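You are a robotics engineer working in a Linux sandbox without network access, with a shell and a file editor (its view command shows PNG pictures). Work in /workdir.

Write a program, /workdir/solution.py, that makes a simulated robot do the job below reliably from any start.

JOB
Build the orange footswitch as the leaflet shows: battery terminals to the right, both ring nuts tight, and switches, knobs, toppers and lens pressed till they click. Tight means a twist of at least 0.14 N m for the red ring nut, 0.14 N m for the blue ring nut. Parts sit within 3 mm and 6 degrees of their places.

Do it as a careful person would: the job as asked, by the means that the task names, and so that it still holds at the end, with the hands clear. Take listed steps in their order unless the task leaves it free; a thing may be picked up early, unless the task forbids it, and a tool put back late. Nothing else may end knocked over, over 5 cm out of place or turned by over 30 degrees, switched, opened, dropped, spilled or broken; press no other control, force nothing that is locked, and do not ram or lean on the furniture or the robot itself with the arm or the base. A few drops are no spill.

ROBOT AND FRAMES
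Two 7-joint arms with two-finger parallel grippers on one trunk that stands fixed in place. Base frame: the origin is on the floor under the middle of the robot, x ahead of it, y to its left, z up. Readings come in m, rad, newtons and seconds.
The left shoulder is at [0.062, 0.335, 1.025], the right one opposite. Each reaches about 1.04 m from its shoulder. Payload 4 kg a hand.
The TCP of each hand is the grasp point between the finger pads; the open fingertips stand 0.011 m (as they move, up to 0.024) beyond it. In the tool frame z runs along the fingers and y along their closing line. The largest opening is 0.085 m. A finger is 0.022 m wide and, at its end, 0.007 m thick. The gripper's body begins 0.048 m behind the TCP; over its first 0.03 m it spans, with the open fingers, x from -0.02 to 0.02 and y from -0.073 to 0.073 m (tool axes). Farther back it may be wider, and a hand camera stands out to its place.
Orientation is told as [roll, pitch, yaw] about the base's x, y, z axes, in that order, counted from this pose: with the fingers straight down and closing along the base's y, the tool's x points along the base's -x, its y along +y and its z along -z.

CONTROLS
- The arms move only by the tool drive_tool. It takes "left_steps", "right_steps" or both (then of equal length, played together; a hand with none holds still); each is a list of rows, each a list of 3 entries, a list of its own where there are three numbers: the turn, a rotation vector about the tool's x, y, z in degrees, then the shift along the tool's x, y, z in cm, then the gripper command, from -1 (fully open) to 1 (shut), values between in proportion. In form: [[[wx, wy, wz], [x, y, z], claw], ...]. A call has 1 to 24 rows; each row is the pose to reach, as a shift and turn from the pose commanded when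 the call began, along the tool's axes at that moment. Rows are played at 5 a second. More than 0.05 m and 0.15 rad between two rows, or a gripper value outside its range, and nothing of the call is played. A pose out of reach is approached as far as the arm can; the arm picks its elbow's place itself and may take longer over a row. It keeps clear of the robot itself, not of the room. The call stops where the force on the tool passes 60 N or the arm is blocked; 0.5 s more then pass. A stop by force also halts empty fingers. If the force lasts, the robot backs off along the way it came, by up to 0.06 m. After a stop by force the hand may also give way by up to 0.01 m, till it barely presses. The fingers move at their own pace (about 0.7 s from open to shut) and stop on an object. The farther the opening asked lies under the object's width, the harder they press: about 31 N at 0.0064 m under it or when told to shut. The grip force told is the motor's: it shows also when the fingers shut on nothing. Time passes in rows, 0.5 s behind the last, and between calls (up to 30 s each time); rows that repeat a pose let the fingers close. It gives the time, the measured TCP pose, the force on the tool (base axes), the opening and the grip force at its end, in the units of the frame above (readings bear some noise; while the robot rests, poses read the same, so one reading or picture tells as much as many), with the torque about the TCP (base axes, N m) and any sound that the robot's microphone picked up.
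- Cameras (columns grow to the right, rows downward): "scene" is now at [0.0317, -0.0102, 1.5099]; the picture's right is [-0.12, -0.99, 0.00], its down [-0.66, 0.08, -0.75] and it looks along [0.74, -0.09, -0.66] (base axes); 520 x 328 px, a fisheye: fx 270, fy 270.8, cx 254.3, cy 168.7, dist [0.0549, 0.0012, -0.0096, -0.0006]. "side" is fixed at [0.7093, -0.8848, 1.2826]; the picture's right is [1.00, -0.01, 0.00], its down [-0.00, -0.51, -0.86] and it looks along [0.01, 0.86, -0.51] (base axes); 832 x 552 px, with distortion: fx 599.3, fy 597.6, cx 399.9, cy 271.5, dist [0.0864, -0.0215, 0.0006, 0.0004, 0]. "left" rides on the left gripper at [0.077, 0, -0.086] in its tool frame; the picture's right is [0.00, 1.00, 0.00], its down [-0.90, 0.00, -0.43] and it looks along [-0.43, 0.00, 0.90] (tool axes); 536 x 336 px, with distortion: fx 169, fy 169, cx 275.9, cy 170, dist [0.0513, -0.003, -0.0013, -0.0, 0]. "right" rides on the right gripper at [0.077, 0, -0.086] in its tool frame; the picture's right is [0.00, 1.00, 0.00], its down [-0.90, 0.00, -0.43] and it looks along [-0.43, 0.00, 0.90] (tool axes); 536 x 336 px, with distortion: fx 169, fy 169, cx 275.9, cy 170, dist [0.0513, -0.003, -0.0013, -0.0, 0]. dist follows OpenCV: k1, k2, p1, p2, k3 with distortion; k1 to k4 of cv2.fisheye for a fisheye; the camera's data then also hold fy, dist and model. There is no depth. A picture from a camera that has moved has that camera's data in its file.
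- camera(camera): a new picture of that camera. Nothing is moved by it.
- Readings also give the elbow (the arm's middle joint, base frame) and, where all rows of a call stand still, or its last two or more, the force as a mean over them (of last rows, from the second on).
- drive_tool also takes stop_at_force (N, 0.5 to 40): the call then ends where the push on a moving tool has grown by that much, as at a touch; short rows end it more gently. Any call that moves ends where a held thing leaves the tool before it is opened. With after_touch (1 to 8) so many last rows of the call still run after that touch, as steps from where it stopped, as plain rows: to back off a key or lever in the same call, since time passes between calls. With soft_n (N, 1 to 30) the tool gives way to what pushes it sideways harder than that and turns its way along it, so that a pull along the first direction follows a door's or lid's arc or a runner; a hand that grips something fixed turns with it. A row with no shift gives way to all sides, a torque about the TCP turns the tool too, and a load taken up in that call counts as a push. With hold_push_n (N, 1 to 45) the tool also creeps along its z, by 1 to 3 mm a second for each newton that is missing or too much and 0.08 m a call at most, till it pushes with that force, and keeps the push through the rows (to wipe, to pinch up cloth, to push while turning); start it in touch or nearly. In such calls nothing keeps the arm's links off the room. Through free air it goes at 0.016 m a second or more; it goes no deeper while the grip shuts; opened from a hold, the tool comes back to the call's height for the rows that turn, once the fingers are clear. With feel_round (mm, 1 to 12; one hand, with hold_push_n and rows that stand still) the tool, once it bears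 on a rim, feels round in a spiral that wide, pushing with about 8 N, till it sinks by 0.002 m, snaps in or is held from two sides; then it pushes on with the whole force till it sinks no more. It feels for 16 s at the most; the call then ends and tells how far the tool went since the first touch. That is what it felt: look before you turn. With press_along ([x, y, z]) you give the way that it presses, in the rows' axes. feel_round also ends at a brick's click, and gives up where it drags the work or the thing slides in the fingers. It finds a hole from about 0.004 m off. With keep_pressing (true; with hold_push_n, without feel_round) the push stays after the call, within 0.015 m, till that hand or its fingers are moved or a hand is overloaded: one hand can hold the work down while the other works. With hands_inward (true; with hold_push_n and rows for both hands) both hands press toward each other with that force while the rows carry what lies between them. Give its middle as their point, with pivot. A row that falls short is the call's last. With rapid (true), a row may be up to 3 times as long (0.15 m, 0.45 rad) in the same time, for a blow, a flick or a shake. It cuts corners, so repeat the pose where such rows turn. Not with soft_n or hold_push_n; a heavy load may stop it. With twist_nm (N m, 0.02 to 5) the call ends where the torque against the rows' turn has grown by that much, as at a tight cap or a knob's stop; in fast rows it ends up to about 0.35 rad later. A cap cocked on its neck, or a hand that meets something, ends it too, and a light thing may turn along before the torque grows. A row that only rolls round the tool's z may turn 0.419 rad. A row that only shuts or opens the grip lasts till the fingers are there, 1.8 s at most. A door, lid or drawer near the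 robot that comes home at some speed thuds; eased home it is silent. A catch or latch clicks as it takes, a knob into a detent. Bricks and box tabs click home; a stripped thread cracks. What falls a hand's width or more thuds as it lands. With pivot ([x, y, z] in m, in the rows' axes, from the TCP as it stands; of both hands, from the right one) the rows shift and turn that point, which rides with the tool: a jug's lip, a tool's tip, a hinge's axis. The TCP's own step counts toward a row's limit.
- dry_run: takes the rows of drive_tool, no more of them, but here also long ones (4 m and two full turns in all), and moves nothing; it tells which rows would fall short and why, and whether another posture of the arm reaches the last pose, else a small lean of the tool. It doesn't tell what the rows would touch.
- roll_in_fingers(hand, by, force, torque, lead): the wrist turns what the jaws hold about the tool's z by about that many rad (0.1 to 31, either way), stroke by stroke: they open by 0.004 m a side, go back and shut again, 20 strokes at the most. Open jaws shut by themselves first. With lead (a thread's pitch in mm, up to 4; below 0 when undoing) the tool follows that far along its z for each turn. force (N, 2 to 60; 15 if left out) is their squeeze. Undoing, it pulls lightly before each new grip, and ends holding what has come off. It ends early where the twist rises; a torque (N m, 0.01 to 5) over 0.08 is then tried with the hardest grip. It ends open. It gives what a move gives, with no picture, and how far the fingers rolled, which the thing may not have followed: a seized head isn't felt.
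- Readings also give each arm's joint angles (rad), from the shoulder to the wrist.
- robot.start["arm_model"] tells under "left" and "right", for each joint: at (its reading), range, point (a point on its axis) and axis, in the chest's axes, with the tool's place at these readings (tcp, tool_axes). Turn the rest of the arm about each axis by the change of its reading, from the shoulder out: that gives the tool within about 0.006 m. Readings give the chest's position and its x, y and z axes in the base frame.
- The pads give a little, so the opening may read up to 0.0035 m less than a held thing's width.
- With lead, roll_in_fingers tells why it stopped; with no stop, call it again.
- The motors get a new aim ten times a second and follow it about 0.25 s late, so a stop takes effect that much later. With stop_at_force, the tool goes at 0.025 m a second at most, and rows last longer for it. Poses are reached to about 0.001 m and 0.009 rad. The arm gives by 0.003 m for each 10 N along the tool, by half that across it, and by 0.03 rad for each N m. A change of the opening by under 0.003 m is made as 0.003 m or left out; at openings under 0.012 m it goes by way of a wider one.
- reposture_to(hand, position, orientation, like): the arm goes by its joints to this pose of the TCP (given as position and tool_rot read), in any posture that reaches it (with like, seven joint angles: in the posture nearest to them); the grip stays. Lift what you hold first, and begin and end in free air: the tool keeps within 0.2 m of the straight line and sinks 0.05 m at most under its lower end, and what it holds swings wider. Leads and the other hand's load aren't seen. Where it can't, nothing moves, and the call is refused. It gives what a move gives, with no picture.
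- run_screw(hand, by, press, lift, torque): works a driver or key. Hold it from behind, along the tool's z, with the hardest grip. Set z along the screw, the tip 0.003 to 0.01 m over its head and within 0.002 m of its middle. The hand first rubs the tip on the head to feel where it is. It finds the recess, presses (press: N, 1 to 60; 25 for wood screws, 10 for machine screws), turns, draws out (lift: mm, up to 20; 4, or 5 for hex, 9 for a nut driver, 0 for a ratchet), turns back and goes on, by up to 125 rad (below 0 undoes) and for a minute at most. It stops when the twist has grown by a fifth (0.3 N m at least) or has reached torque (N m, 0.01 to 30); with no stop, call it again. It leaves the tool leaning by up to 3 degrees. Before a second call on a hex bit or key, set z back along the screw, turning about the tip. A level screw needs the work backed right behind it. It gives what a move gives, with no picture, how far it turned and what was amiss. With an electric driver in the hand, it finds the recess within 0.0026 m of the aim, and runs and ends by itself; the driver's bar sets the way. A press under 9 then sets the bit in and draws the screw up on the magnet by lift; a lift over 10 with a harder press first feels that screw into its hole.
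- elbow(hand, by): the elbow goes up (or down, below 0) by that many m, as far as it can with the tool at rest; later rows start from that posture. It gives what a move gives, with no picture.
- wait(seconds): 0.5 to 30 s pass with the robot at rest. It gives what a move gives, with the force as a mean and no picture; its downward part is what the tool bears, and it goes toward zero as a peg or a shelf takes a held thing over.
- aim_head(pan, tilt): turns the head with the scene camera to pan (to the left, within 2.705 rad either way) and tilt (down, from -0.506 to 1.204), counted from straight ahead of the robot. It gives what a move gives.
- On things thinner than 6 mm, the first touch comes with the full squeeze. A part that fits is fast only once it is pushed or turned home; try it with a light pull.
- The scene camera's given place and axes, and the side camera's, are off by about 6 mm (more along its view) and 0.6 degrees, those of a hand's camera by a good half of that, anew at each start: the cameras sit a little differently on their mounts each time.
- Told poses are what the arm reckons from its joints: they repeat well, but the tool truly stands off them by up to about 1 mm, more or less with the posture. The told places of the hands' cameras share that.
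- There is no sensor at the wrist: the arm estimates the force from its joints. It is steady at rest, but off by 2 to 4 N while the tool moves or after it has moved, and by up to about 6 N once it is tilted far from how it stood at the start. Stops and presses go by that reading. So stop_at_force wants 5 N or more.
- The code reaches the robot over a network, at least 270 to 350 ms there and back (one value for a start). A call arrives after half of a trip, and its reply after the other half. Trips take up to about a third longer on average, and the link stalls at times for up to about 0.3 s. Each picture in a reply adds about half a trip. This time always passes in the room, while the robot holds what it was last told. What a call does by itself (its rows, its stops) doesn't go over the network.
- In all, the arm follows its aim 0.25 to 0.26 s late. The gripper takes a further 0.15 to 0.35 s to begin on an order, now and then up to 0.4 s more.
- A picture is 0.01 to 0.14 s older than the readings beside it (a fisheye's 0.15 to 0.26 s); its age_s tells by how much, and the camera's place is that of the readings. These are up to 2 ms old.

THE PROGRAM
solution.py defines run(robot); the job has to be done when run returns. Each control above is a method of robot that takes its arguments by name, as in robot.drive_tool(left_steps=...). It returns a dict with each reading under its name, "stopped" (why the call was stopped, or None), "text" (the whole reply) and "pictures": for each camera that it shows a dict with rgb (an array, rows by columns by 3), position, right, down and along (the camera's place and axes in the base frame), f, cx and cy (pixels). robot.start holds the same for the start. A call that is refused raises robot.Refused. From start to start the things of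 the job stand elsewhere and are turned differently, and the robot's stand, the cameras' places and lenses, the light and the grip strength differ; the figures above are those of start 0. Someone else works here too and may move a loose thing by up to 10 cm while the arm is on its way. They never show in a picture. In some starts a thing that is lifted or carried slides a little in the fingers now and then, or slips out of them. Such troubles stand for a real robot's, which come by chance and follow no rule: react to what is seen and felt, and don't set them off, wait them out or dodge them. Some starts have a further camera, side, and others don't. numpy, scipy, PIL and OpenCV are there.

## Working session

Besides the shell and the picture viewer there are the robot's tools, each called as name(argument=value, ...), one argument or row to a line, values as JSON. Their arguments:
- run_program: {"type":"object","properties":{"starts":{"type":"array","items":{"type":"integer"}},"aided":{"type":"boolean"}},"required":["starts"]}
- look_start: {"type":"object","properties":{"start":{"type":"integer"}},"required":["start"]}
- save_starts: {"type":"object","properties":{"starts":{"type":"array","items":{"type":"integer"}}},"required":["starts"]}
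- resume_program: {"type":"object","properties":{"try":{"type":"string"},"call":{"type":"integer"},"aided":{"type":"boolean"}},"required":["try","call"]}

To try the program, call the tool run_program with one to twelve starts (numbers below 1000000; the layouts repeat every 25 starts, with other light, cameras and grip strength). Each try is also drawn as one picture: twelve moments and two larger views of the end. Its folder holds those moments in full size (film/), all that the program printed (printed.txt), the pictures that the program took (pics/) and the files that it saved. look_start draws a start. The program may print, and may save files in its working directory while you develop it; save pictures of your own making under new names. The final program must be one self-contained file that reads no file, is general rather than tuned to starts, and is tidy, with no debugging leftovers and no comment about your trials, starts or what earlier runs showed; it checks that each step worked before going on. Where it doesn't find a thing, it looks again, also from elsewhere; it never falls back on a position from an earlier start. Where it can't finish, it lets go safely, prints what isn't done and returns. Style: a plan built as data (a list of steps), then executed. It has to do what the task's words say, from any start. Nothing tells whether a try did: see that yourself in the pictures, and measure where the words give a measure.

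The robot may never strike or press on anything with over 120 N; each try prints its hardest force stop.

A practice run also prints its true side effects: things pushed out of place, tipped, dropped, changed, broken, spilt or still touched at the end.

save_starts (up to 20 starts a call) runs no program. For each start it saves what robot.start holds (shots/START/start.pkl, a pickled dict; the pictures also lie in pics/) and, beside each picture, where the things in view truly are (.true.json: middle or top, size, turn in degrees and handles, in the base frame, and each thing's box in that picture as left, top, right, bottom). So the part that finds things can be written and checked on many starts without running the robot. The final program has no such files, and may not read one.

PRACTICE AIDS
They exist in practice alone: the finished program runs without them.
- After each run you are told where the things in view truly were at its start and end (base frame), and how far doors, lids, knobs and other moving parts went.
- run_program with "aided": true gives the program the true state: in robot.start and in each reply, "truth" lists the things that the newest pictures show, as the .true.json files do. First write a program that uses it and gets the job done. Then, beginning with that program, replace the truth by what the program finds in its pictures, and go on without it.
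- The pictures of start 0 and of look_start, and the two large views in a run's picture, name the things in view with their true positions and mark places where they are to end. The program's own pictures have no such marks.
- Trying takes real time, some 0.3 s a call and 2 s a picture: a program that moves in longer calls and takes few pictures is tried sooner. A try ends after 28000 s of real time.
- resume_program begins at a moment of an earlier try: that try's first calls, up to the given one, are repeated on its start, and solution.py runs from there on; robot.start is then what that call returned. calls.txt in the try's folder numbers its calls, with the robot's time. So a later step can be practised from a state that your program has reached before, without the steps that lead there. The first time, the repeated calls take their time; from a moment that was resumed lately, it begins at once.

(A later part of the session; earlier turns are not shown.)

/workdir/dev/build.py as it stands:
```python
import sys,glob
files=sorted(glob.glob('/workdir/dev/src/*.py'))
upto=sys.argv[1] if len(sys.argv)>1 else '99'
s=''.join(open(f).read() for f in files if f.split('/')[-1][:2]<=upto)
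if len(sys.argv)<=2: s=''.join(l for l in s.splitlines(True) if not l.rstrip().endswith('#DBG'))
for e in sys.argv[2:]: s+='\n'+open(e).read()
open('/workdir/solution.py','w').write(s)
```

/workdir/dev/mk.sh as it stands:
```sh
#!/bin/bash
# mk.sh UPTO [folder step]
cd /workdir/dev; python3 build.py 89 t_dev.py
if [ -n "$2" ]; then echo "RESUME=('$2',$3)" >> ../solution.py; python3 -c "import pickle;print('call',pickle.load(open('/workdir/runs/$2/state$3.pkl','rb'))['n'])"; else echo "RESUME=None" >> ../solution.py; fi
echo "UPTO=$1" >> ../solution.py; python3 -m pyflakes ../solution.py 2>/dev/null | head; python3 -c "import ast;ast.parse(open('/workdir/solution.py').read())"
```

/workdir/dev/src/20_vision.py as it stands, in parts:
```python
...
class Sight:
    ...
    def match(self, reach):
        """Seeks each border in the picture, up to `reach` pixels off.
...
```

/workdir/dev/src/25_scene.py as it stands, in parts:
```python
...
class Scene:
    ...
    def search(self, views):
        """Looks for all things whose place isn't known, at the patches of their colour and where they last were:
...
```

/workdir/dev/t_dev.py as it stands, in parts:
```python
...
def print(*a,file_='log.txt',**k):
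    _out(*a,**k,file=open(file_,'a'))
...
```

View /workdir/dev/a.png

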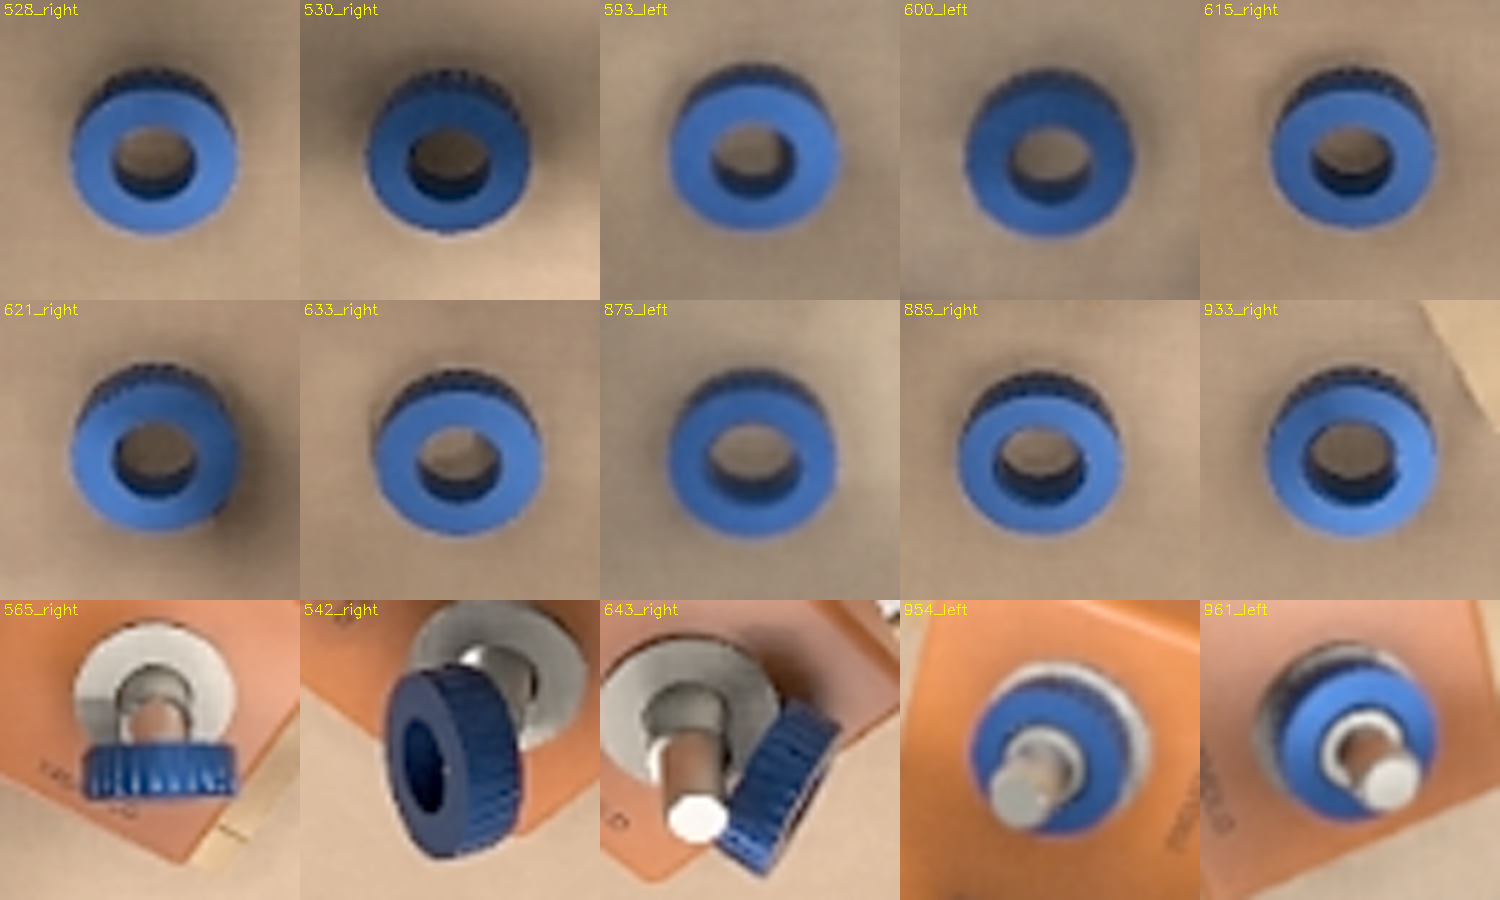

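```bash
cd /workdir/dev; cat t_dev.py; python3 - <<'E'
import glob,re,collections
out=collections.defaultdict(list)
for f in sorted(glob.glob('/workdir/runs/*/log.txt')):
    name=None;hand=None
    for l in open(f):
        m=re.search(r'examine (.*?) \d ',l)
        if m:name=m.group(1)
        m=re.match(r'move (\w+)',l)
        if m:hand=m.group(1)
        m=re.match(r'(grip|wrong width) ([\d.]+)',l)
        if m and name: out[name.split()[-1]].append(float(m.group(2)))
import numpy as np
for k,v in out.items(): print(k,len(v),np.percentile(v,[0,2,10,50,90,100]).round(1))
print(sorted(out['nut']))
E
```

```text
import pickle,time,traceback,os,zlib
DEBUG=True
np.set_printoptions(suppress=True,linewidth=200,precision=4)
_out=print
def print(*a,file_='log.txt',**k):
    _out(*a,**k,file=open(file_,'a'))
def brief(P,tool=False):
    if tool:
        e=Rotation.from_matrix(P[:3,:3]@FINGERS_DOWN).as_euler('ZYX',degrees=True).round().astype(int)
        return f'({P[0,3]:.3f},{P[1,3]:.3f},{P[2,3]:.3f}) {e[0]%360}/{e[1]}/{e[2]}'
    return f'({P[0,3]:.4f},{P[1,3]:.4f},{P[2,3]:.4f}) up {P[2,:3].round(2)} yaw {np.degrees(heading(P[:3,0])):.0f}'
PICS=[]
TRUTH=[None]
def NOTE(tag,view,thing,P,free):
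    if TRUTH[0] and tag=='held':
        W=view.tool@P;k=thing.kind;c=apply(W,np.array([k.corners.min(0),k.corners.max(0)]).mean(0))
        t=min(TRUTH[0],key=lambda t:np.linalg.norm(t['centre']-c))
        print('   truth',t['name'],((c-t['centre'])/MM).round(1),'tilt',t['tilt'],round(np.degrees(angle(W[:3,2],EZ)),1),'yaw',t['yaw'],round(np.degrees(heading(W[:3,0])),1))
    pickle.dump((tag,view.n,getattr(thing,'name',None) or ('lid' if thing is LID else 'plate'),P,np.packbits(free)),open('notes.pkl','ab'))
def TRUE(thing,P):
    if TRUTH[0] and P is not None:
        k=thing.kind;c=apply(P,np.array([k.corners.min(0),k.corners.max(0)]).mean(0))
        t=min([t for t in TRUTH[0] if t['name'].split()[-1]==thing.name.split()[-1]] or TRUTH[0],key=lambda t:np.linalg.norm(t['centre']-c))
        print('   TRUE',t['name'],((c-t['centre'])/MM).round(1),'tilt',t['tilt'],round(np.degrees(angle(P[:3,2],EZ)),1),'yaw',t['yaw'],round(np.degrees(heading(P[:3,0])),1),t.get('foot_top_z'))
_look=Arm.look
def look(self):
    v=_look(self);v.n=len(PICS)
    PICS.append(1);pickle.dump((self.link.robot.last,self.hand,v.width,self.camera.mount,self.camera.board),open('views.pkl','ab'))
    print('  view',v.n,self.hand,brief(v.tool,True),file_='replies.txt');return v
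Arm.look=look
def stream(p):
    f=open(p,'rb');o=[]
    while True:
        try:o.append(pickle.load(f))
        except EOFError:return o
class Proxy:
    def __init__(s,r,n=0): s.r,s.n,s.start,s.Refused=r,n,r.start,r.Refused
    def __getattr__(s,name):
        def f(**k):
            rep=getattr(s.r,name)(**k);s.n+=1
            if name=='camera': s.last=rep['pictures'][k['camera']];TRUTH[0]=rep.get('truth')
            o={a:(len(b) if 'steps' in a else np.round(b,3).tolist() if not isinstance(b,str) else b) for a,b in k.items()}
            h='left' if 'left_steps' in k or k.get('hand')=='left' else 'right'
            if name!='camera':
                ex=[l for l in rep['text'].split('\n') if not l.startswith(('clock','left_','right_','chest','head pan','left joints','right joints'))]
                _out(s.n,name.replace('drive_tool',''),*[f'{a}={b}' for a,b in o.items()],'|t',rep.get('clock'),*[(np.round(rep[h+'_'+q],4).tolist()) for q in('position','tool_rot','contact_force','wrist_torque','width','gripper_force','elbow','joint angles')],*ex,file=open('replies.txt','a'))
            if rep.get('stopped') and ('as much as was asked' not in rep['stopped'] or '(hand on' in rep['stopped']) or 'heard' in rep['text'] or name=='drive_tool' and 'out of reach' in rep['text']: print('  call',s.n,(rep['stopped'] or ''.join(re.findall('out of reach.*',rep['text']))[45:]).replace('the force on the tool changed by as much as was asked','TOUCH')[:110],re.findall('heard:.*',rep['text']))
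            if 'leant' in rep['text']: print('Setback LEANT',s.n,re.findall('.*leant.*',rep['text']))
            if 0: print('  call',s.n,rep['stopped'][:150].replace('the force on the tool changed by as much as was asked; the commanded pose now lies on the row\'s line, as far along as the tool got','TOUCH').replace('the force on the tool changed by as much as was asked','TOUCH')[:90])
            return rep
        return f
def save(b,i,n):
    sc=b.scene
    if sc is None: return
    pickle.dump(dict(n=n,rd={k:v for k,v in b.link.readings.items() if k not in('pictures','truth')},arms=[dict(bias=a.bias,aim=a.aim,opening=a.opening,plate=a.plate,parked=a.parked,mount=a.camera.mount,board=a.camera.board) for a in b.arms],
        plate=sc.plate,ground=zlib.compress(pickle.dumps(sc.ground.cells),1),cloth=zlib.compress(pickle.dumps(sc.cloth.cells),1),
        things=[(t.pose,t.mounted,[v.n for v in t.views]) for t in b.things]),open(f'state{i}.pkl','wb'))
def restore(b,folder,i,copy=True):
    d=pickle.load(open(f'{folder}/state{i}.pkl','rb'));pics=stream(f'{folder}/views.pkl')
    for a,s in zip(b.arms,d['arms']):
        a.bias,a.aim,a.opening,a.plate,a.parked,a.camera.mount,a.camera.board=[s[k] for k in('bias','aim','opening','plate','parked','mount','board')]
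    b.scene=Scene(d['plate'],b.things);b.scene.ground=Relief(pickle.loads(zlib.decompress(d['ground'])));b.scene.cloth=Relief(pickle.loads(zlib.decompress(d['cloth'])))
    V={}
    for t,(P,m,vs) in zip(b.things,d['things']):
        for n in vs:
            if n not in V:
                p=pics[n];V[n]=View(p[0],b.arms[HANDS.index(p[1])].camera,p[2]);V[n].n=len(PICS);PICS.append(1)
                if copy: pickle.dump(p,open('views.pkl','ab'))
        t.pose,t.mounted,t.views=P,m,[V[n] for n in vs]
    return d
def extra(b,plan): pass
START=int(re.findall(r'start(\d+)',os.getcwd())[-1]) if 'start' in os.getcwd() else -1
def hook(b,plan,i): pass
DROPS={305:{0:.3,3:.25,5:.3,6:.5,14:.3},330:{1:.3,4:.1,7:.4,9:.4,12:.5}}.get(START,{})
STEP=[0]
_insert=Builder.insert
def insert(self,step,move):
    if STEP[0] in DROPS:
        f=DROPS.pop(STEP[0]);arm=move.arm;P=shifted(arm.aim,f*(move.place-arm.aim)[:3,3]*[1,1,0]+0.025*EZ)
        self.fly(arm,P);load,arm.load=arm.load,None;arm.grip(min(arm.width+.02,.085));arm.play([arm.aim]*3);arm.go(shifted(arm.aim,.03*EZ));arm.grip(0);arm.load=load
        print('Setback injected at',brief(P,True))
    return _insert(self,step,move)
Builder.insert=insert
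def run(robot):
    plan=make_plan();things=[s.thing for s in plan];R=Proxy(robot);first=0;t0=time.time()
    try:
        if RESUME:
            folder,first='/workdir/runs/'+RESUME[0],RESUME[1]
            d=pickle.load(open(f'{folder}/state{first}.pkl','rb'));R.start={**d['rd'],**robot.start};R.n=d['n']
            b=Builder(R,things);restore(b,folder,first)
        else:
            b=Builder(R,things)
            try: b.get_ready()
            except Setback as e: print('Setback',e)
        for i in range(first,UPTO):
            STEP[0]=i;save(b,i,R.n);print('=====',i,things[i].name,'call',R.n,'clock',b.link.readings.get('clock'),'real',round(time.time()-t0),'cpu',round(time.process_time()))
            if not b.carry_out(plan[i]): _out('FAILED at',i,things[i].name);break
            if hook(b,plan,i): break
        else:
            save(b,UPTO,R.n);extra(b,plan);_out('done')
        b.withdraw();print('===== end call',R.n,'clock',b.link.readings.get('clock'),'real',round(time.time()-t0),'cpu',round(time.process_time()),'MB',__import__('resource').getrusage(0).ru_maxrss//1000)
        _out(*[l[:90] for l in open('log.txt') if l.startswith('Setback')][:6],sep='')
    except Exception:
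        print(traceback.format_exc());_out(traceback.format_exc()[-400:])
cover 94 [ 3.8 57.9 58.  58.1 64.6 67.2]
lens 110 [ 0.   0.   0.  12.8 12.9 15.9]
battery 106 [26.2 26.3 26.4 26.5 48.8 50.4]
switch 221 [20.7 20.7 20.7 21.1 21.3 23.2]
card 72 [33.4 33.5 33.6 44.  44.1 44.4]
washer 68 [ 0.  24.7 24.8 25.8 26.4 26.9]
nut 66 [ 8.8 21.6 22.2 23.6 24.  24.1]
knob 115 [17.9 18.2 18.4 18.8 18.9 25.7]
topper 75 [ 0.  20.3 21.5 21.6 22.1 22.1]
[8.8, 21.6, 21.6, 22.0, 22.1, 22.1, 22.1, 22.2, 22.2, 22.3, 22.3, 22.4, 22.4, 22.4, 22.4, 22.4, 22.5, 22.5, 22.6, 22.8, 23.2, 23.2, 23.2, 23.2, 23.2, 23.5, 23.5, 23.5, 23.5, 23.5, 23.6, 23.6, 23.6, 23.6, 23.6, 23.6, 23.7, 23.7, 23.7, 23.8, 23.8, 23.8, 23.8, 23.9, 23.9, 23.9, 23.9, 23.9, 23.9, 24.0, 24.0, 24.0, 24.0, 24.0, 24.0, 24.0, 24.0, 24.0, 24.0, 24.1, 24.1, 24.1, 24.1, 24.1, 24.1, 24.1]
```

```bash
cd /workdir/dev; cat src/40_planner.py; cat src/25_scene.py
```

```text
# ------------------------------------------------------------------ how to take things

# Points on the palm, the camera and the wrist. They lie too far apart to meet a thin obstacle unless it is widened.
BULK = np.vstack([skin(body, 18 * MM) for body in (
    finger_bodies(0)[-1], box((58, 98), 30, (-116, -78)), barrel((84, -95), (96, -190), sides=8))])


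@functools.lru_cache(None)
def gripper_points(*openings):
    """Points on the whole gripper, with the fingers at these openings (mm)."""
    points = []
    for opening in openings:
        tip, link, knuckle = finger_bodies(opening * MM)[:3]
        near = np.vstack([skin(tip, 3.5 * MM), skin(link, 6 * MM)])
        points.append(near[near[:, 2] > tip_depth(opening * MM) - 0.022])
    points = np.vstack(points + [skin(knuckle, 9 * MM)])
    return np.vstack([points, points * [1, -1, 1], BULK])


def overlap(T, points, relief):
    """How far each tool pose has to rise for these points of the tool to clear the relief."""
    rises = [np.zeros(0)]
    for done in range(0, len(T), 200):
        part = T[done:done + 200]
        X = points @ part[:, :3, :3].transpose(0, 2, 1) + part[:, None, :3, 3]
        rises.append((relief.at(X) - X[..., 2]).max(1))
    return np.concatenate(rises)


# A way to close the fingers on a thing: along which axis, on what width, how far over its foot the fingertips
# stay when it is upright (mm), and its handicap if it is a second choice. After a setback, that counts in its favour.
Pinch = collections.namedtuple("Pinch", "axis width low handicap", defaults=[0])


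class Handling:
    """The grips for a kind of thing: tool poses in its frame, with the widths that the fingers meet.

    The thing may be let go `slack` over its seat, and `drop` over the board when it is stood up.
    """

    def __init__(self, kind, *pinches, tilts=(0, 7, 14, 22, 32), slack=1.5, drop=0):
        self.kind, self.slack, self.drop, grips = kind, slack * MM, drop * MM, []
        for axis, width, low, handicap in pinches:
            for y in (axis, -axis)[:1 if kind.spins > 1 else 2]:
                ups = [up for up in np.vstack([np.eye(3), -np.eye(3)]) if abs(up @ y) < 0.5 and self.lies_on(up)]
                for up, tilt in itertools.product(ups, np.union1d(tilts, np.negative(tilts)) * DEG):
                    room = self.depth(up) - (low if up[2] > 0.5 else 2.5) * MM - 0.011 * abs(np.sin(tilt))
                    z = turn(tilt * y) @ -up
                    grips.append((self.grip(y, z, z * room / np.cos(tilt), width), width, handicap))
                for (a, b), lean in itertools.product(itertools.combinations(ups, 2), (24, 30, 37, 53, 60, 66)):
                    if abs(a @ b) < 0.5:
                        z = -(a * np.cos(lean * DEG) + b * np.sin(lean * DEG))
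                        tip = sum(-up * (self.depth(up) - 1.5 * MM + self.drop * (up[2] > 0.5)
                                         - 0.011 * abs(np.cross(y, z) @ up)) for up in (a, b))
                        grips.append((self.grip(y, z, tip, width), width, handicap))
        self.tools, self.widths, self.handicaps = (np.array(column) for column in zip(*grips))

    def risks(self, tools):
        """The cost of each grip, with the tool in these poses, if a round thing may be squeezed out of it."""
        along = tools[..., :3, 2]
        past_middle = (tools[..., :3, 3] * along).sum(-1) + tip_depth(self.widths * MM)
        bite = past_middle + 0.7 * self.kind.middle * abs(along[..., 2])
        return np.maximum(4 - bite / MM, 0) ** 2 * (self.kind.spins == 24)

    def lies_on(self, up):
        return any(abs(up[2] - rest[2]) < 0.3 and (self.kind.spins > 1 or up @ rest > 0.9) for rest in self.kind.rests)

    def depth(self, up):
        return -(self.kind.corners @ up).min()

    @staticmethod
    def grip(y, z, tip, width):
        return pose(tip - tip_depth(width * MM) * z, np.c_[np.cross(y, z), y, z])


# A pick, and the tool's pose at the seat if the thing can go there in this grip.
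Move = collections.namedtuple("Move", "arm width pick place")
# The costs of one more move, of mounting a thing straight from an uncertain pose, and of a pick in a tight spot.
MOVE_COST, DOUBT, TIGHT = 10, 30, 18
# How much wider than a thing the fingers may open (mm).
SPARES = (12, 8, 5)
# How far the pads may be skewed against a thing's sides (degrees) and, in a tight spot, slid along them (mm).
SKEWS, SLIDES = (0, -7, 7, -14, 14, -20, 20, -26, 26), (0, -6, 6)
# Pictures from above overstate how high cloth reaches, but it is at least this high over the board.
CLOTH_HEIGHT = 28 * MM


class Planner:
    """Finds the cheapest chain of picks and placings that brings a step's part to its seat.

    Tool poses that resemble the `shunned` ones cost more. `stops` are the poses in which the part can be
    put down on the way, and `onward` tells what the rest of the chain costs from each.
    """

    def __init__(self, scene, arms, step, shunned):
        self.scene, self.arms, self.step, self.shunned = scene, arms, step, shunned
        self.handling, self.kind, self.here = step.handling, step.thing.kind, step.thing.pose
        self.hard = scene.obstacles(step.thing)
        self.near, self.broad = self.hard.widened(3), self.hard.widened(10)
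        self.cloth = Relief(np.minimum(scene.cloth.cells, np.float32(scene.level + CLOTH_HEIGHT)))
        self.stops, self.onward = None, None

    def costs(self, poses, rise, strain, headroom=0.05, dodges=((0, 0),), grips=None):
        """For each pose, arm and grip: the cost of having the tool there, and the tool's pose.

        The tool may stand `rise` higher than the grip asks. `strain` is the cost of leaning it,
        and the arm must be able to go `headroom` up from there.
        """
        handling = self.handling
        tools, widths, risks = grips or (handling.tools, handling.widths, handling.risks(handling.tools))
        spins = np.array([spun(2 * np.pi * k / self.kind.spins) for k in range(self.kind.spins)])
        leans = np.array([pose(slid * MM * EX, turn(skew * DEG * EX)) for skew, slid in dodges])
        tips = np.array([pose(EZ * (tip_depth(w * MM) - 0.008)) for w in widths])[:, None]
        variants = spins[None, :, None] @ (tools[:, None] @ tips @ leans @ np.linalg.inv(tips))[:, None]
        T = (poses[:, None, None, None] @ variants).reshape(len(poses), len(tools), -1, 4, 4)
        tilt = np.degrees(np.arccos(np.clip(-T[..., 2, 2], -1, 1)))
        cost = strain * tilt ** 2 + np.tile(np.square(dodges) @ [0.03, 0.2], len(spins)) + 20 * T[..., 2, 1] ** 2
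        for bad in self.shunned:
            cost += 15 * ((np.linalg.norm(T[..., :3, :3] - bad[:3, :3], axis=(-2, -1)) < 0.5)
                          & (np.linalg.norm(T[..., :3, 3] - bad[:3, 3], axis=-1) < 0.04))
        sound = (tilt < 70) & (T[..., 2, 0] > -0.57) & (abs(T[..., 2, 1]) < 0.55)
        reached = np.zeros((len(self.arms),) + sound.shape, bool)
        for mask, arm in zip(reached, self.arms):
            raised = T[sound] + pose(headroom * EZ) - np.eye(4)
            mask[sound] = arm.reaches(T[sound]) & arm.reaches(raised, TRAVEL_REACH - MM)
        for width in np.unique(widths):
            chosen = reached.any(0) & (widths == width)[:, None]
            snug, wide = (gripper_points(width, width + spare) for spare in (SPARES[-1], SPARES[0]))
            need = np.maximum(overlap(T[chosen], snug, self.hard), overlap(T[chosen], BULK, self.broad))
            need = np.maximum(need + 0.5 * MM, 0)
            cost[chosen] += np.where(need > rise, np.inf, need / MM)
            for relief, weight, most in ((self.near, 1, 6), (self.scene.cloth, 0.2, 40), (self.cloth, 1.5, 40)):
                cost[chosen] += weight * np.clip((overlap(T[chosen], wide, relief) - need) / MM + 0.5, 0, most)
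            T[chosen, 2, 3] += need
        cost = np.where(reached, cost + risks[:, None], np.inf)
        if len(poses) == 1:
            cost += [0.3 * abs(arm.posture(T)[2] - arm.roll) for arm in self.arms]
        best = T[np.arange(len(poses))[:, None], np.arange(len(tools)), cost.argmin(-1)]
        return cost.min(-1).transpose(1, 0, 2), best.transpose(1, 0, 2, 3, 4)

    def on_board(self, P, margin):
        """Whether there is only bare board under the thing in this pose, and so many mm around it."""
        around = apply(P, self.kind.corners)[:, None] + barrel((2 * margin, 0), sides=8)
        return abs(self.hard.under(around.reshape(-1, 3)) - self.scene.level).max() < MM

    def find_stops(self, goal):
        """Poses in which the thing can be put down on free parts of the board."""
        kind, scene = self.kind, self.scene
        spots = apply(scene.plate, [[x * MM, y * MM, 0] for x in range(-360, 361, 40) for y in (-118, -98, -75, 75)])
        detours = sum(np.linalg.norm(spots - P[:3, 3], axis=1) for P in (self.here, goal)) + abs(spots[:, 0] - 0.6)
        ups = [up for up in kind.rests if up[2] > 0.9 or abs(up[2]) < 0.3 and self.here[2, 2] < 0.7]
        axes = [scene.plate[:3, :3] @ turn(yaw * DEG * EZ) @ turn(swing(up, EZ))
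                for up in ups for yaw in np.arange(0, 360 / (kind.spins if up[2] > 0.9 else 1), 22.5)]
        stops, used = [], []
        for spot in spots[np.argsort(detours)]:
            if len(used) < 10 and all(np.linalg.norm(spot - other) > 0.05 for other in used):
                poses = [pose(spot - kind.lowest(R) * EZ, R) for R in axes]
                fitting = [P for P in poses if self.on_board(P, 15)]
                stops += fitting
                used += [spot] * bool(fitting)
        return np.array(stops).reshape(-1, 4, 4)

    def by_stops(self, goal, end):
        """For each arm and grip: the cost of going on to the seat by way of one or more stops."""
        self.stops = self.find_stops(goal)
        if not len(self.stops):
            return np.inf
        cost, _ = self.costs(self.stops, self.handling.drop + 1.5 * MM, 0.0015)
        way = 8 * sum(np.linalg.norm((self.stops - P)[:, :3, 3], axis=1) for P in (self.here, goal))
        via = np.inf
        for _ in range(3):
            self.onward = (cost + np.minimum(end, via)).min((1, 2)) + way + MOVE_COST
            via = (cost + self.onward[:, None, None]).min(0)
        return via

    def picks(self, skews=(0,), slides=(0,)):
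        """For each arm and grip: the cost of taking the thing where it lies, and the tool's pose."""
        kind, here, dodges = self.kind, self.here, list(itertools.product(skews, slides))
        rise = max(0.3 * np.ptp(apply(here, kind.pieces[0].corners)[:, 2]), STAND_HEIGHT if kind.stand else 3 * MM)
        cost, tools = (a[0] for a in self.costs(here[None], rise, 0.0015, dodges=dodges))
        handicaps = self.handling.handicaps * (-1 if self.step.setbacks else 1)
        return cost + self.handling.risks(inv(here) @ tools) + handicaps, tools

    def first_move(self, straight=True):
        """The first move of the cheapest chain, if there is one. It leads `straight` to the seat only if allowed."""
        kind, here, goal = self.kind, self.here, self.step.seat(self.scene.plate)
        start, picks = self.picks()
        end, places = (a[0] for a in self.costs(goal[None], self.handling.slack, 0.02, self.step.entry + 0.025))
        certain = here[2, 2] > 0.995 and self.on_board(here, 1)
        total = start + end + DOUBT * (not certain) + 1000 * (not straight)
        if not kind.stand and total.min() > min(start.min(), 5) + MOVE_COST:
            start, skewed = self.picks(SKEWS)
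            if start.min() > TIGHT:
                start, skewed = self.picks(SKEWS, SLIDES)
            roundabout = start + self.by_stops(goal, end)
            if roundabout.min() < total.min():
                total, picks, places = roundabout, skewed, np.full(total.shape, None)
        if not np.isfinite(total.min()):
            return None
        a, g = np.unravel_index(total.argmin(), total.shape)
        if DEBUG: print("plan cost", round(start[a, g], 1), round(total[a, g], 1), certain)  #DBG
        return Move(self.arms[a], self.handling.widths[g], picks[a, g], places[a, g])

    def stop_for(self, arm):
        """Where best to put down the thing as it is held: its pose there, and the tool's."""
        grips = inv(arm.load.held)[None], np.array([round(arm.width / MM)]), np.zeros(1)
        cost, tools = (a[:, self.arms.index(arm), 0]
                       for a in self.costs(self.stops, self.handling.drop + 5 * MM, 0.0015, grips=grips))
        n = (cost + self.onward).argmin()
        if not np.isfinite(cost[n]):
            raise Setback(f"no place to put the {self.step.thing.name} down was found")
        return self.stops[n], tools[n]


# ------------------------------------------------------------------ where things are

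AREA = np.array([[0.42, -0.76], [1.02, 0.76]])
FOUND = 0.6


class Relief:
    """Heights over the table, in cells of a millimetre."""

    def __init__(self, cells):
        self.cells = cells

    def index(self, X):
        return (X[..., :2] - AREA[0]) / MM

    def at(self, X):
        i = np.clip(np.round(self.index(X)), 0, np.array(self.cells.shape) - 1).astype(int)
        return self.cells[i[..., 0], i[..., 1]]

    def under(self, X):
        """Heights of the cells that the hull of these points covers."""
        low = np.maximum(self.index(X).min(0).astype(int), 0)
        part = self.cells[low[0]:low[0] + 220, low[1]:low[1] + 220]
        covered = part[fill(np.zeros(part.shape, np.uint8), (self.index(X) - low)[:, ::-1], 1) > 0]
        return covered if covered.size else self.at(X)

    def plus(self, bodies):
        cells = self.cells.copy()
        for X in bodies:
            low = np.maximum(self.index(X).min(0).astype(int) - 1, 0)
            high = np.maximum(self.index(X).max(0).astype(int) + 2, 0)
            part = cells[low[0]:high[0], low[1]:high[1]]
            if part.size:
                np.maximum(part, fill(np.zeros_like(part), (self.index(X) - low)[:, ::-1], X[:, 2].max()), out=part)
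        return Relief(cells)

    def rest(self, kind, P):
        """The pose that a shape sinks into from P."""
        for _ in range(2):
            X = apply(P, kind.skin)
            arm, gap = X - P[:3, 3], self.at(X) - X[:, 2]
            near = gap > gap.max() - 0.02
            sink = linprog([1, 0, 0], -np.c_[np.ones(len(X)), arm[:, 1], -arm[:, 0]][near], -gap[near],
                           bounds=[(None, None), (-0.25, 0.25), (-0.25, 0.25)]).x
            P = nudged(P, [0, 0, sink[0], sink[1], sink[2], 0])
        return P

    def widened(self, by):
        return Relief(cv2.dilate(self.cells, disc(by)))


class Thing:
    """A part of the footswitch. `views` are the close pictures that show it where it lies now, and `trace` is
    where it last was, for when its pose isn't known."""

    def __init__(self, name, kind):
        self.name, self.kind = name, kind
        self.pose, self.views, self.trace, self.mounted = None, [], None, False

    def bodies(self):
        return [apply(self.pose, piece.corners) for piece in self.kind.pieces]

    def forget(self):
        if self.pose is not None:
            self.trace = self.pose[:3, 3]
        self.pose, self.views, self.mounted = None, [], False


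def find_plate(view):
    """The plate's pose from its red and its blue socket, or None."""
    spots = []
    for colour in BUSHINGS:
        _, _, stats, middles = cv2.connectedComponentsWithStats(((view.map(colour) > 0.5) & view.free).astype(np.uint8))
        spots.append(view.on_level(middles[1:][stats[1:, 4] > 60], BENCH_HEIGHT + 0.016))
    poses = [pose([*(red + blue)[:2] / 2, BENCH_HEIGHT], turn(heading(blue - red) * EZ))
             for red, blue in itertools.product(*spots) if abs(np.linalg.norm(blue - red) - 0.136) < 0.015]
    scores = [score([Sight(view, PLATE, inv(view.eye) @ P, view.free)]) for P in poses]
    return poses[np.argmax(scores)] if max(scores, default=0) > FOUND else None


def calibrate(views, plate):
    """Fits a camera's place on its tool, and the plate's pose, to the finger pads and the sockets."""
    fingers = [pads(view.width) for view in views]

    def unknowns(x):
        return nudged(MOUNT, x[:6]), nudged(plate, np.r_[x[6:9], 0, 0, x[9]])

    def sights(x):
        mount, P = unknowns(x)
        return ([Sight(v, kind, inv(mount), v.framed, clear) for v, (kind, clear) in zip(views, fingers)]
                + [Sight(v, PLATE, inv(v.tool @ mount) @ P, v.free) for v in views])

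    x, share = fit(sights, [4 * MM] * 3 + [0.01] * 5 + [3 * MM, 0.05], (12, 8, 5, 3, 2, 2))
    return (*unknowns(x), share)


def slide(P, sights, reaches=(6, 4, 3, 2)):
    """Fits a pose to its sights by sliding and turning it on the level."""
    def moved(x):
        return nudged(P, [x[0], x[1], 0, 0, 0, x[2]])

    return moved(fit(lambda x: sights(moved(x)), [0.01, 0.01, 0.3], reaches)[0])


def leading(kind, poses, rating, most):
    """The best rated of these poses of a shape that differ from each other in how it is turned or how high it lies."""
    chosen = []
    for value, P in sorted(((rating(P), P) for P in poses), key=first, reverse=True):
        if value < 0.2 or len(chosen) == most:
            break
        if all(kind.apart(P, Q) > 0.7 or abs(Q[2, 3] - P[2, 3]) > 9 * MM for Q in chosen):
            chosen.append(P)
    return chosen


def apart_from(old, points, distance):
    """The points that lie at least this far aside of all the old ones."""
    return [point for point in points if all(np.linalg.norm((point - other)[:2]) > distance for other in old)]


class Scene:
    """The bench: the plate in its jig, the parts, and the cloth that lies about.

    `mirages` lists the kinds and points where a find didn't stand a closer look.
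    """

    def __init__(self, plate, things):
        self.plate, self.things, self.mirages = plate, things, []
        self.level, self.front = plate[2, 3], plate[0, 3] + TABLE_FRONT
        table = Relief(np.full(np.round((AREA[1] - AREA[0]) / MM).astype(int), self.level - TABLE_DROP, np.float32))
        self.ground = table.plus([apply(plate, corners) for corners in [BOARD] + FIXTURES])
        self.cloth = table

    def bodies(self, things):
        return [X for thing in things if thing.pose is not None for X in thing.bodies()]

    def tops(self, things):
        return Relief(np.zeros_like(self.ground.cells)).plus(self.bodies(things))

    def support(self, thing):
        """What the thing may lie on."""
        return self.ground.plus(self.bodies(t for t in self.things if t.mounted and t is not thing))

    def obstacles(self, thing=None):
        """All that is hard, except this thing."""
        return self.ground.plus(self.bodies(t for t in self.things if t is not thing))

    def clutter(self, floor=0.0):
        """All that a moving arm keeps well clear of, and a floor at this height."""
        return Relief(np.maximum(np.maximum(self.obstacles().cells, self.cloth.cells), np.float32(floor))).widened(12)

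    def mosaic(self, colour, views, X):
        """The colour's mean likeness at the points X over the views."""
        total, weights = np.zeros(X.shape[:-1]), np.full(X.shape[:-1], 1e-3)
        for view in views:
            C = apply(inv(view.eye), X)
            uv = view.pixels(C)
            weight = view.at(view.free, uv) * (C[..., 2] > 0.03) * (0.2 / np.linalg.norm(C, axis=-1)) ** 2
            total += weight * view.at(view.map(colour), uv)
            weights += weight
        return total / weights

    def grid(self, step):
        x, y = (np.arange(low, high, step) for low, high in AREA.T)
        return np.stack(np.broadcast_arrays(x[:, None], y, 0.0), -1)

    def find_cloth(self, views):
        """Cloth reaches as high as every view shows its colour."""
        X = self.grid(4 * MM)
        heights = np.full(X.shape[:2], self.level - TABLE_DROP, np.float32)
        solid = np.ones(heights.shape, bool)
        for z in self.level + np.arange(-0.008, 0.07, 0.012):
            solid &= self.mosaic("teal", views, X + z * EZ) > 0.6
            heights[solid] = z + 0.008
        heights = cv2.morphologyEx(cv2.medianBlur(heights, 3), cv2.MORPH_CLOSE, np.ones((5, 5)))
        self.cloth = Relief(cv2.resize(heights, self.ground.cells.shape[::-1], interpolation=cv2.INTER_NEAREST))

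    def patches(self, kinds, views, support):
        """The middles of the patches on the bench that have the colour of these kinds and are not yet known."""
        step, X = 2 * MM, self.grid(2 * MM)
        X[..., 2] = support.at(X) + max(np.mean([k.middle + STAND_HEIGHT * bool(k.stand) for k in kinds]), 5 * MM)
        strength = self.mosaic(kinds[0].colour, views, X)
        strength *= (X[..., 0] > self.front + 0.012) & (X[..., 0] < 0.97) & (self.cloth.at(X) < self.level)
        known = self.tops(t for t in self.things if not t.mounted or t.kind.colour == kinds[0].colour)
        known = known.plus(apply(self.plate, p.corners) for p in PLATE.pieces if p.colour == kinds[0].colour)
        strength *= known.widened(3).at(X) == 0
        gap = np.ones((7, 7) if kinds[0].radius > 0.025 and kinds[0].spins == 1 else (3, 3))
        sizes = [np.ptp(k.pieces[0].corners, axis=0) for k in kinds]
        least, most = 0.15 * min(s[0] * s[1] for s in sizes), 3 * max(s.max() for s in sizes)
        middles = []
        # A patch that is too large may be a thing that touches something else, so its core is tried as well.
        for threshold in (0.28, 0.6, 0.85):
            mask = cv2.morphologyEx((strength > threshold).astype(np.uint8), cv2.MORPH_CLOSE, gap)
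            count, labels = cv2.connectedComponents(mask)
            for n in np.flatnonzero(np.bincount(labels.ravel(), minlength=count) * step ** 2 > least)[1:]:
                middle, sides, _ = cv2.minAreaRect((X[labels == n][:, :2] / MM).astype(np.float32))
                if min(sides) > 4 and max(sides) * MM < most:
                    middles.append(np.r_[middle, 0] * MM)
                    strength[labels == n] = 0
        return middles

    def unhidden(self, view, thing, at):
        """The pixels of the view that can tell of a thing at this point."""
        eye, masked = view.eye, []
        for other in self.things:
            if other is thing or other.pose is None or np.linalg.norm(other.pose[:3, 3] - at) > 0.1 + other.kind.radius:
                continue
            for X in other.bodies():
                in_front = np.linalg.norm(X - eye[:3, 3], axis=1).min() < np.linalg.norm(at - eye[:3, 3])
                if other.kind.colour == thing.kind.colour or in_front and X[:, 2].max() > at[2]:
                    masked.append(X)
        masked += [apply(self.plate, p.corners) for p in PLATE.pieces if p.colour == thing.kind.colour]
        here, there = apply(inv(self.plate), [at, at + 0.03 * unit(eye[:3, 3] - at)])
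        if here[2] < 0 and (np.clip(there, BOARD[0], BOARD[7]) == there)[:2].all():
            masked.append(apply(self.plate, np.clip(here + box(60, 60, 60), BOARD[0], BOARD[7])))
        return view.free & ~view.paint(masked, inv(eye), 1)

    def witness(self, thing, at, views, most=5):
        """A function that gives the sights of the thing in a pose, in the views that show this point best."""
        def distance(view):
            return np.linalg.norm(view.eye[:3, 3] - at)

        around = at + min(thing.kind.radius, 0.02) * np.array([[0, 0, 0], EX, -EX, EY, -EY])
        seeing = [v for v in views if v.at(v.free, v.project(around)).sum() >= 3 and distance(v) < 0.45]
        chosen = [(v, inv(v.eye), self.unhidden(v, thing, at)) for v in sorted(seeing, key=distance)[:most]]
        return lambda P: [Sight(view, thing.kind, back @ P, free) for view, back, free in chosen]

    def settle(self, kind, P, sights, support):
        """Fits a guessed pose on the level, as resting on uneven ground, and freely; returns the best and its score."""
        reach = int(np.clip(kind.radius / 0.007, 5, 12))
        level = resting = slide(P, sights, (reach, 4, 3, 2))
        around = apply(resting, kind.corners)[:, None] + barrel((2 + 0.25 * kind.radius / MM, 0), sides=4)
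        even = np.ptp(support.under(around.reshape(-1, 3))) < MM or bool(kind.stand)
        if not even:
            resting = slide(support.rest(kind, resting), sights, (reach, 4, 2))
        x, _ = fit(lambda x: sights(nudged(resting, x)), [0.006] * 3 + [0.2] * 3, (reach, 4, 3, 2))
        handicaps = [(0, resting), (0.1 if even else 0.02, nudged(resting, x))] + [(0.03, level)] * (not even)
        return max(((score(sights(Q)) - handicap, Q) for handicap, Q in handicaps), key=first)

    def rank_poses(self, thing, middle, views, support, again=True):
        """Tries the ways in which the thing can lie about a point; returns scores and poses, the best first."""
        kind, middle = thing.kind, middle * [1, 1, 0]
        near = support.under(middle + barrel((2 * min(kind.radius, 0.03) / MM, 0), sides=8))
        levels = [z for z in np.unique(near) if np.mean(near == z) > 0.1]
        levels += [self.level + STAND_HEIGHT] * bool(kind.stand)
        sights = self.witness(thing, middle + (max(levels, default=self.level) + kind.middle) * EZ, views)
        guesses = []
        for level, up in itertools.product(levels, kind.rests):
            R = turn(swing(up, EZ))
            for yaw in np.arange(0, 360 / (kind.spins if abs(up[2]) > 0.99 else 1), 15) * DEG:
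                guesses.append(pose(middle + (level - kind.lowest(R)) * EZ, turn(yaw * EZ) @ R))

        others = self.tops(t for t in self.things if not t.mounted and t is not thing)

        def doubt(P):
            X = apply(P, kind.skin)
            clashes = np.mean(others.at(X) > X[:, 2]) > 0.03
            overhangs = P[0, 3] < self.front + 6 * MM
            return kind.steady * (P[2, 2] < 0.8) + 0.025 * (P[2, 2] < -0.95) + 0.06 * clashes + 0.5 * overhangs

        def rating(P):
            return score(sights(P)[:3]) - doubt(P)

        if kind.spins == 1:
            guesses = [shifted(P, shift * kind.radius * P[:3, 0] * [1, 1, 0]) @ spun(flip)
                       for P in leading(kind, guesses, rating, 6)
                       for shift, flip in itertools.product(np.linspace(-0.8, 0.8, 13), (0, np.pi))]
        results = [self.settle(kind, P, sights, support)
                   for P in leading(kind, guesses, rating, 5 if kind.spins == 1 else 9)]
        if thing.pose is not None:
            results.append((score(sights(thing.pose)) - 0.1, thing.pose))
        results = [(0.0, None)] + [(value - doubt(P), P) for value, P in results]
        value, P = max(results, key=first)
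        if again and value > 0.4 and np.linalg.norm(P[:2, 3] - middle[:2]) > min(3 * MM, 0.08 * kind.radius):
            results += self.rank_poses(thing, P[:3, 3], views, support, False)
        return sorted(results, key=first, reverse=True)

    def search(self, views):
        """Looks for all things whose place isn't known, at the patches of their colour and where they last were:
        in all views together, then in each by itself."""
        support = self.support(None)
        for colour in ("orange", "green", "red", "blue", "yellow", "dark", "white"):
            tried = []
            for group in [views] + [[view] for view in views[::-1]] * (len(views) > 1):
                lost = [t for t in self.things if t.pose is None and t.kind.colour == colour]
                if lost:
                    middles = apart_from(tried, self.patches([t.kind for t in lost], group, support), 8 * MM)
                    middles += apart_from(tried + middles, [t.trace for t in lost if t.trace is not None], 0.02)
                    tried += middles
                    self.assign(lost, middles, views, support)

    def assign(self, lost, middles, views, support):
        """Lets things of one colour compete for its patches."""
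        results = {kind: [self.rank_poses(t, m, views, support)[0] for m in middles]
                   for kind, t in {t.kind: t for t in lost}.items()}
        scores = np.array([[value for value, _ in results[t.kind]] for t in lost]).reshape(len(lost), -1)
        if DEBUG > 1 and middles: print(np.round(np.array(middles)[:, :2], 3).tolist(), [t.name for t in lost], scores.round(2).tolist())  #DBG
        for row, col in zip(*linear_sum_assignment(np.maximum(scores, FOUND), maximize=True)):
            thing, P = lost[row], results[lost[row].kind][col][1]
            taken = [t.pose[:3, 3] for t in self.things if t.pose is not None and t.kind.colour == thing.kind.colour]
            taken += [point for kind, point in self.mirages if kind is thing.kind]
            if scores[row, col] > FOUND and all(np.linalg.norm(point - P[:3, 3]) > 0.012 for point in taken):
                thing.pose = P
                self.note_stand(thing)

    def note_stand(self, thing):
        foot = thing.pose[2, 3] - thing.kind.middle
        if abs(foot - self.ground.at(thing.pose[:3, 3]) - STAND_HEIGHT) < 3 * MM:
            place = pose(thing.pose[:3, 3], self.plate[:3, :3])
            self.ground = self.ground.plus([apply(place, corners) for corners in thing.kind.stand])
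DEBUG = False  #DBG
```

```bash
cd /workdir/dev; ./mk.sh 9
```

```text
(no output)
```

run_program(
  starts=[12003],
  aided=true,
)

```text
start 12003: the program ran to its end; ended at 2823 s after 1200 calls; force stops 0; side effects: none; picture: runs/043_start12003/film.png
truly, at the start (base frame, m): green battery middle [0.758, 0.411, 0.762], turned -64.0 degrees; nylon washer middle [0.786, -0.19, 0.766], turned -90.0 degrees; nylon washer middle [0.786, -0.27, 0.766], turned -90.0 degrees; circuit card middle [0.681, 0.21, 0.781], turned -90.0 degrees; orange cover middle [0.797, 0.144, 0.776], turned -101.0 degrees; red stomp switch middle [0.69, 0.363, 0.767], turned 166.0 degrees; red ring nut middle [0.741, -0.208, 0.761], turned -142.0 degrees; red switch topper middle [0.607, -0.193, 0.763], turned -86.0 degrees; blue stomp switch middle [0.588, 0.327, 0.767], turned 32.0 degrees; blue ring nut middle [0.721, -0.27, 0.761], turned -90.0 degrees; blue switch topper middle [0.62, -0.262, 0.763], turned 128.0 degrees; fluted knob middle [0.779, -0.34, 0.766], turned 148.0 degrees; fluted knob middle [0.723, -0.361, 0.766], turned 30.0 degrees; fluted knob middle [0.686, -0.36, 0.766], turned -90.0 degrees; yellow lens middle [0.646, -0.337, 0.763], turned 25.0 degrees; footswitch plate middle [0.696, 0.0, 0.772], turned -90.0 degrees
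truly, at the end (base frame, m): green battery middle [0.652, 0.058, 0.773], turned -67.0 degrees; nylon washer middle [0.68, -0.004, 0.805], turned -24.0 degrees; nylon washer middle [0.625, 0.122, 0.805], turned -83.0 degrees; circuit card middle [0.652, 0.059, 0.801], turned -67.0 degrees; orange cover middle [0.652, 0.059, 0.784], turned -67.0 degrees; red stomp switch middle [0.626, 0.121, 0.802], turned 113.0 degrees; red ring nut middle [0.626, 0.121, 0.811], turned -45.0 degrees; red switch topper middle [0.607, -0.193, 0.763], turned -86.0 degrees; blue stomp switch middle [0.68, -0.004, 0.802], turned 114.0 degrees; blue ring nut middle [0.721, -0.27, 0.761], turned -90.0 degrees; blue switch topper middle [0.62, -0.262, 0.763], turned 128.0 degrees; fluted knob middle [0.779, -0.34, 0.766], turned 148.0 degrees; fluted knob middle [0.723, -0.361, 0.766], turned 30.0 degrees; fluted knob middle [0.686, -0.36, 0.766], turned -90.0 degrees; yellow lens middle [0.646, -0.337, 0.763], turned 25.0 degrees; teal t-shirt middle [0.691, 0.539, 0.787], its own corners (two of the hem, then the upper outer ends) [[0.693, 0.447, 0.748], [0.664, 0.553, 0.746], [0.815, 0.464, 0.757], [0.624, 0.47, 0.746]], the middle of its top edge [0.716, 0.653, 0.749], 12% lying open
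FAILED at 7 red ring nut
Setback with the red ring nut: the red ring nut couldn't be got into a good grip
Setback with the red ring nut: the red ring nut couldn't be got into a good grip
Setback with the red ring nut: the red ring nut couldn't be got into a good grip
Setback with the red ring nut: the red ring nut slipped in the fingers
Setback with the red ring nut: the red ring nut isn't to be made out
Setback with the red ring nut: the red ring nut slipped in the fingers
```

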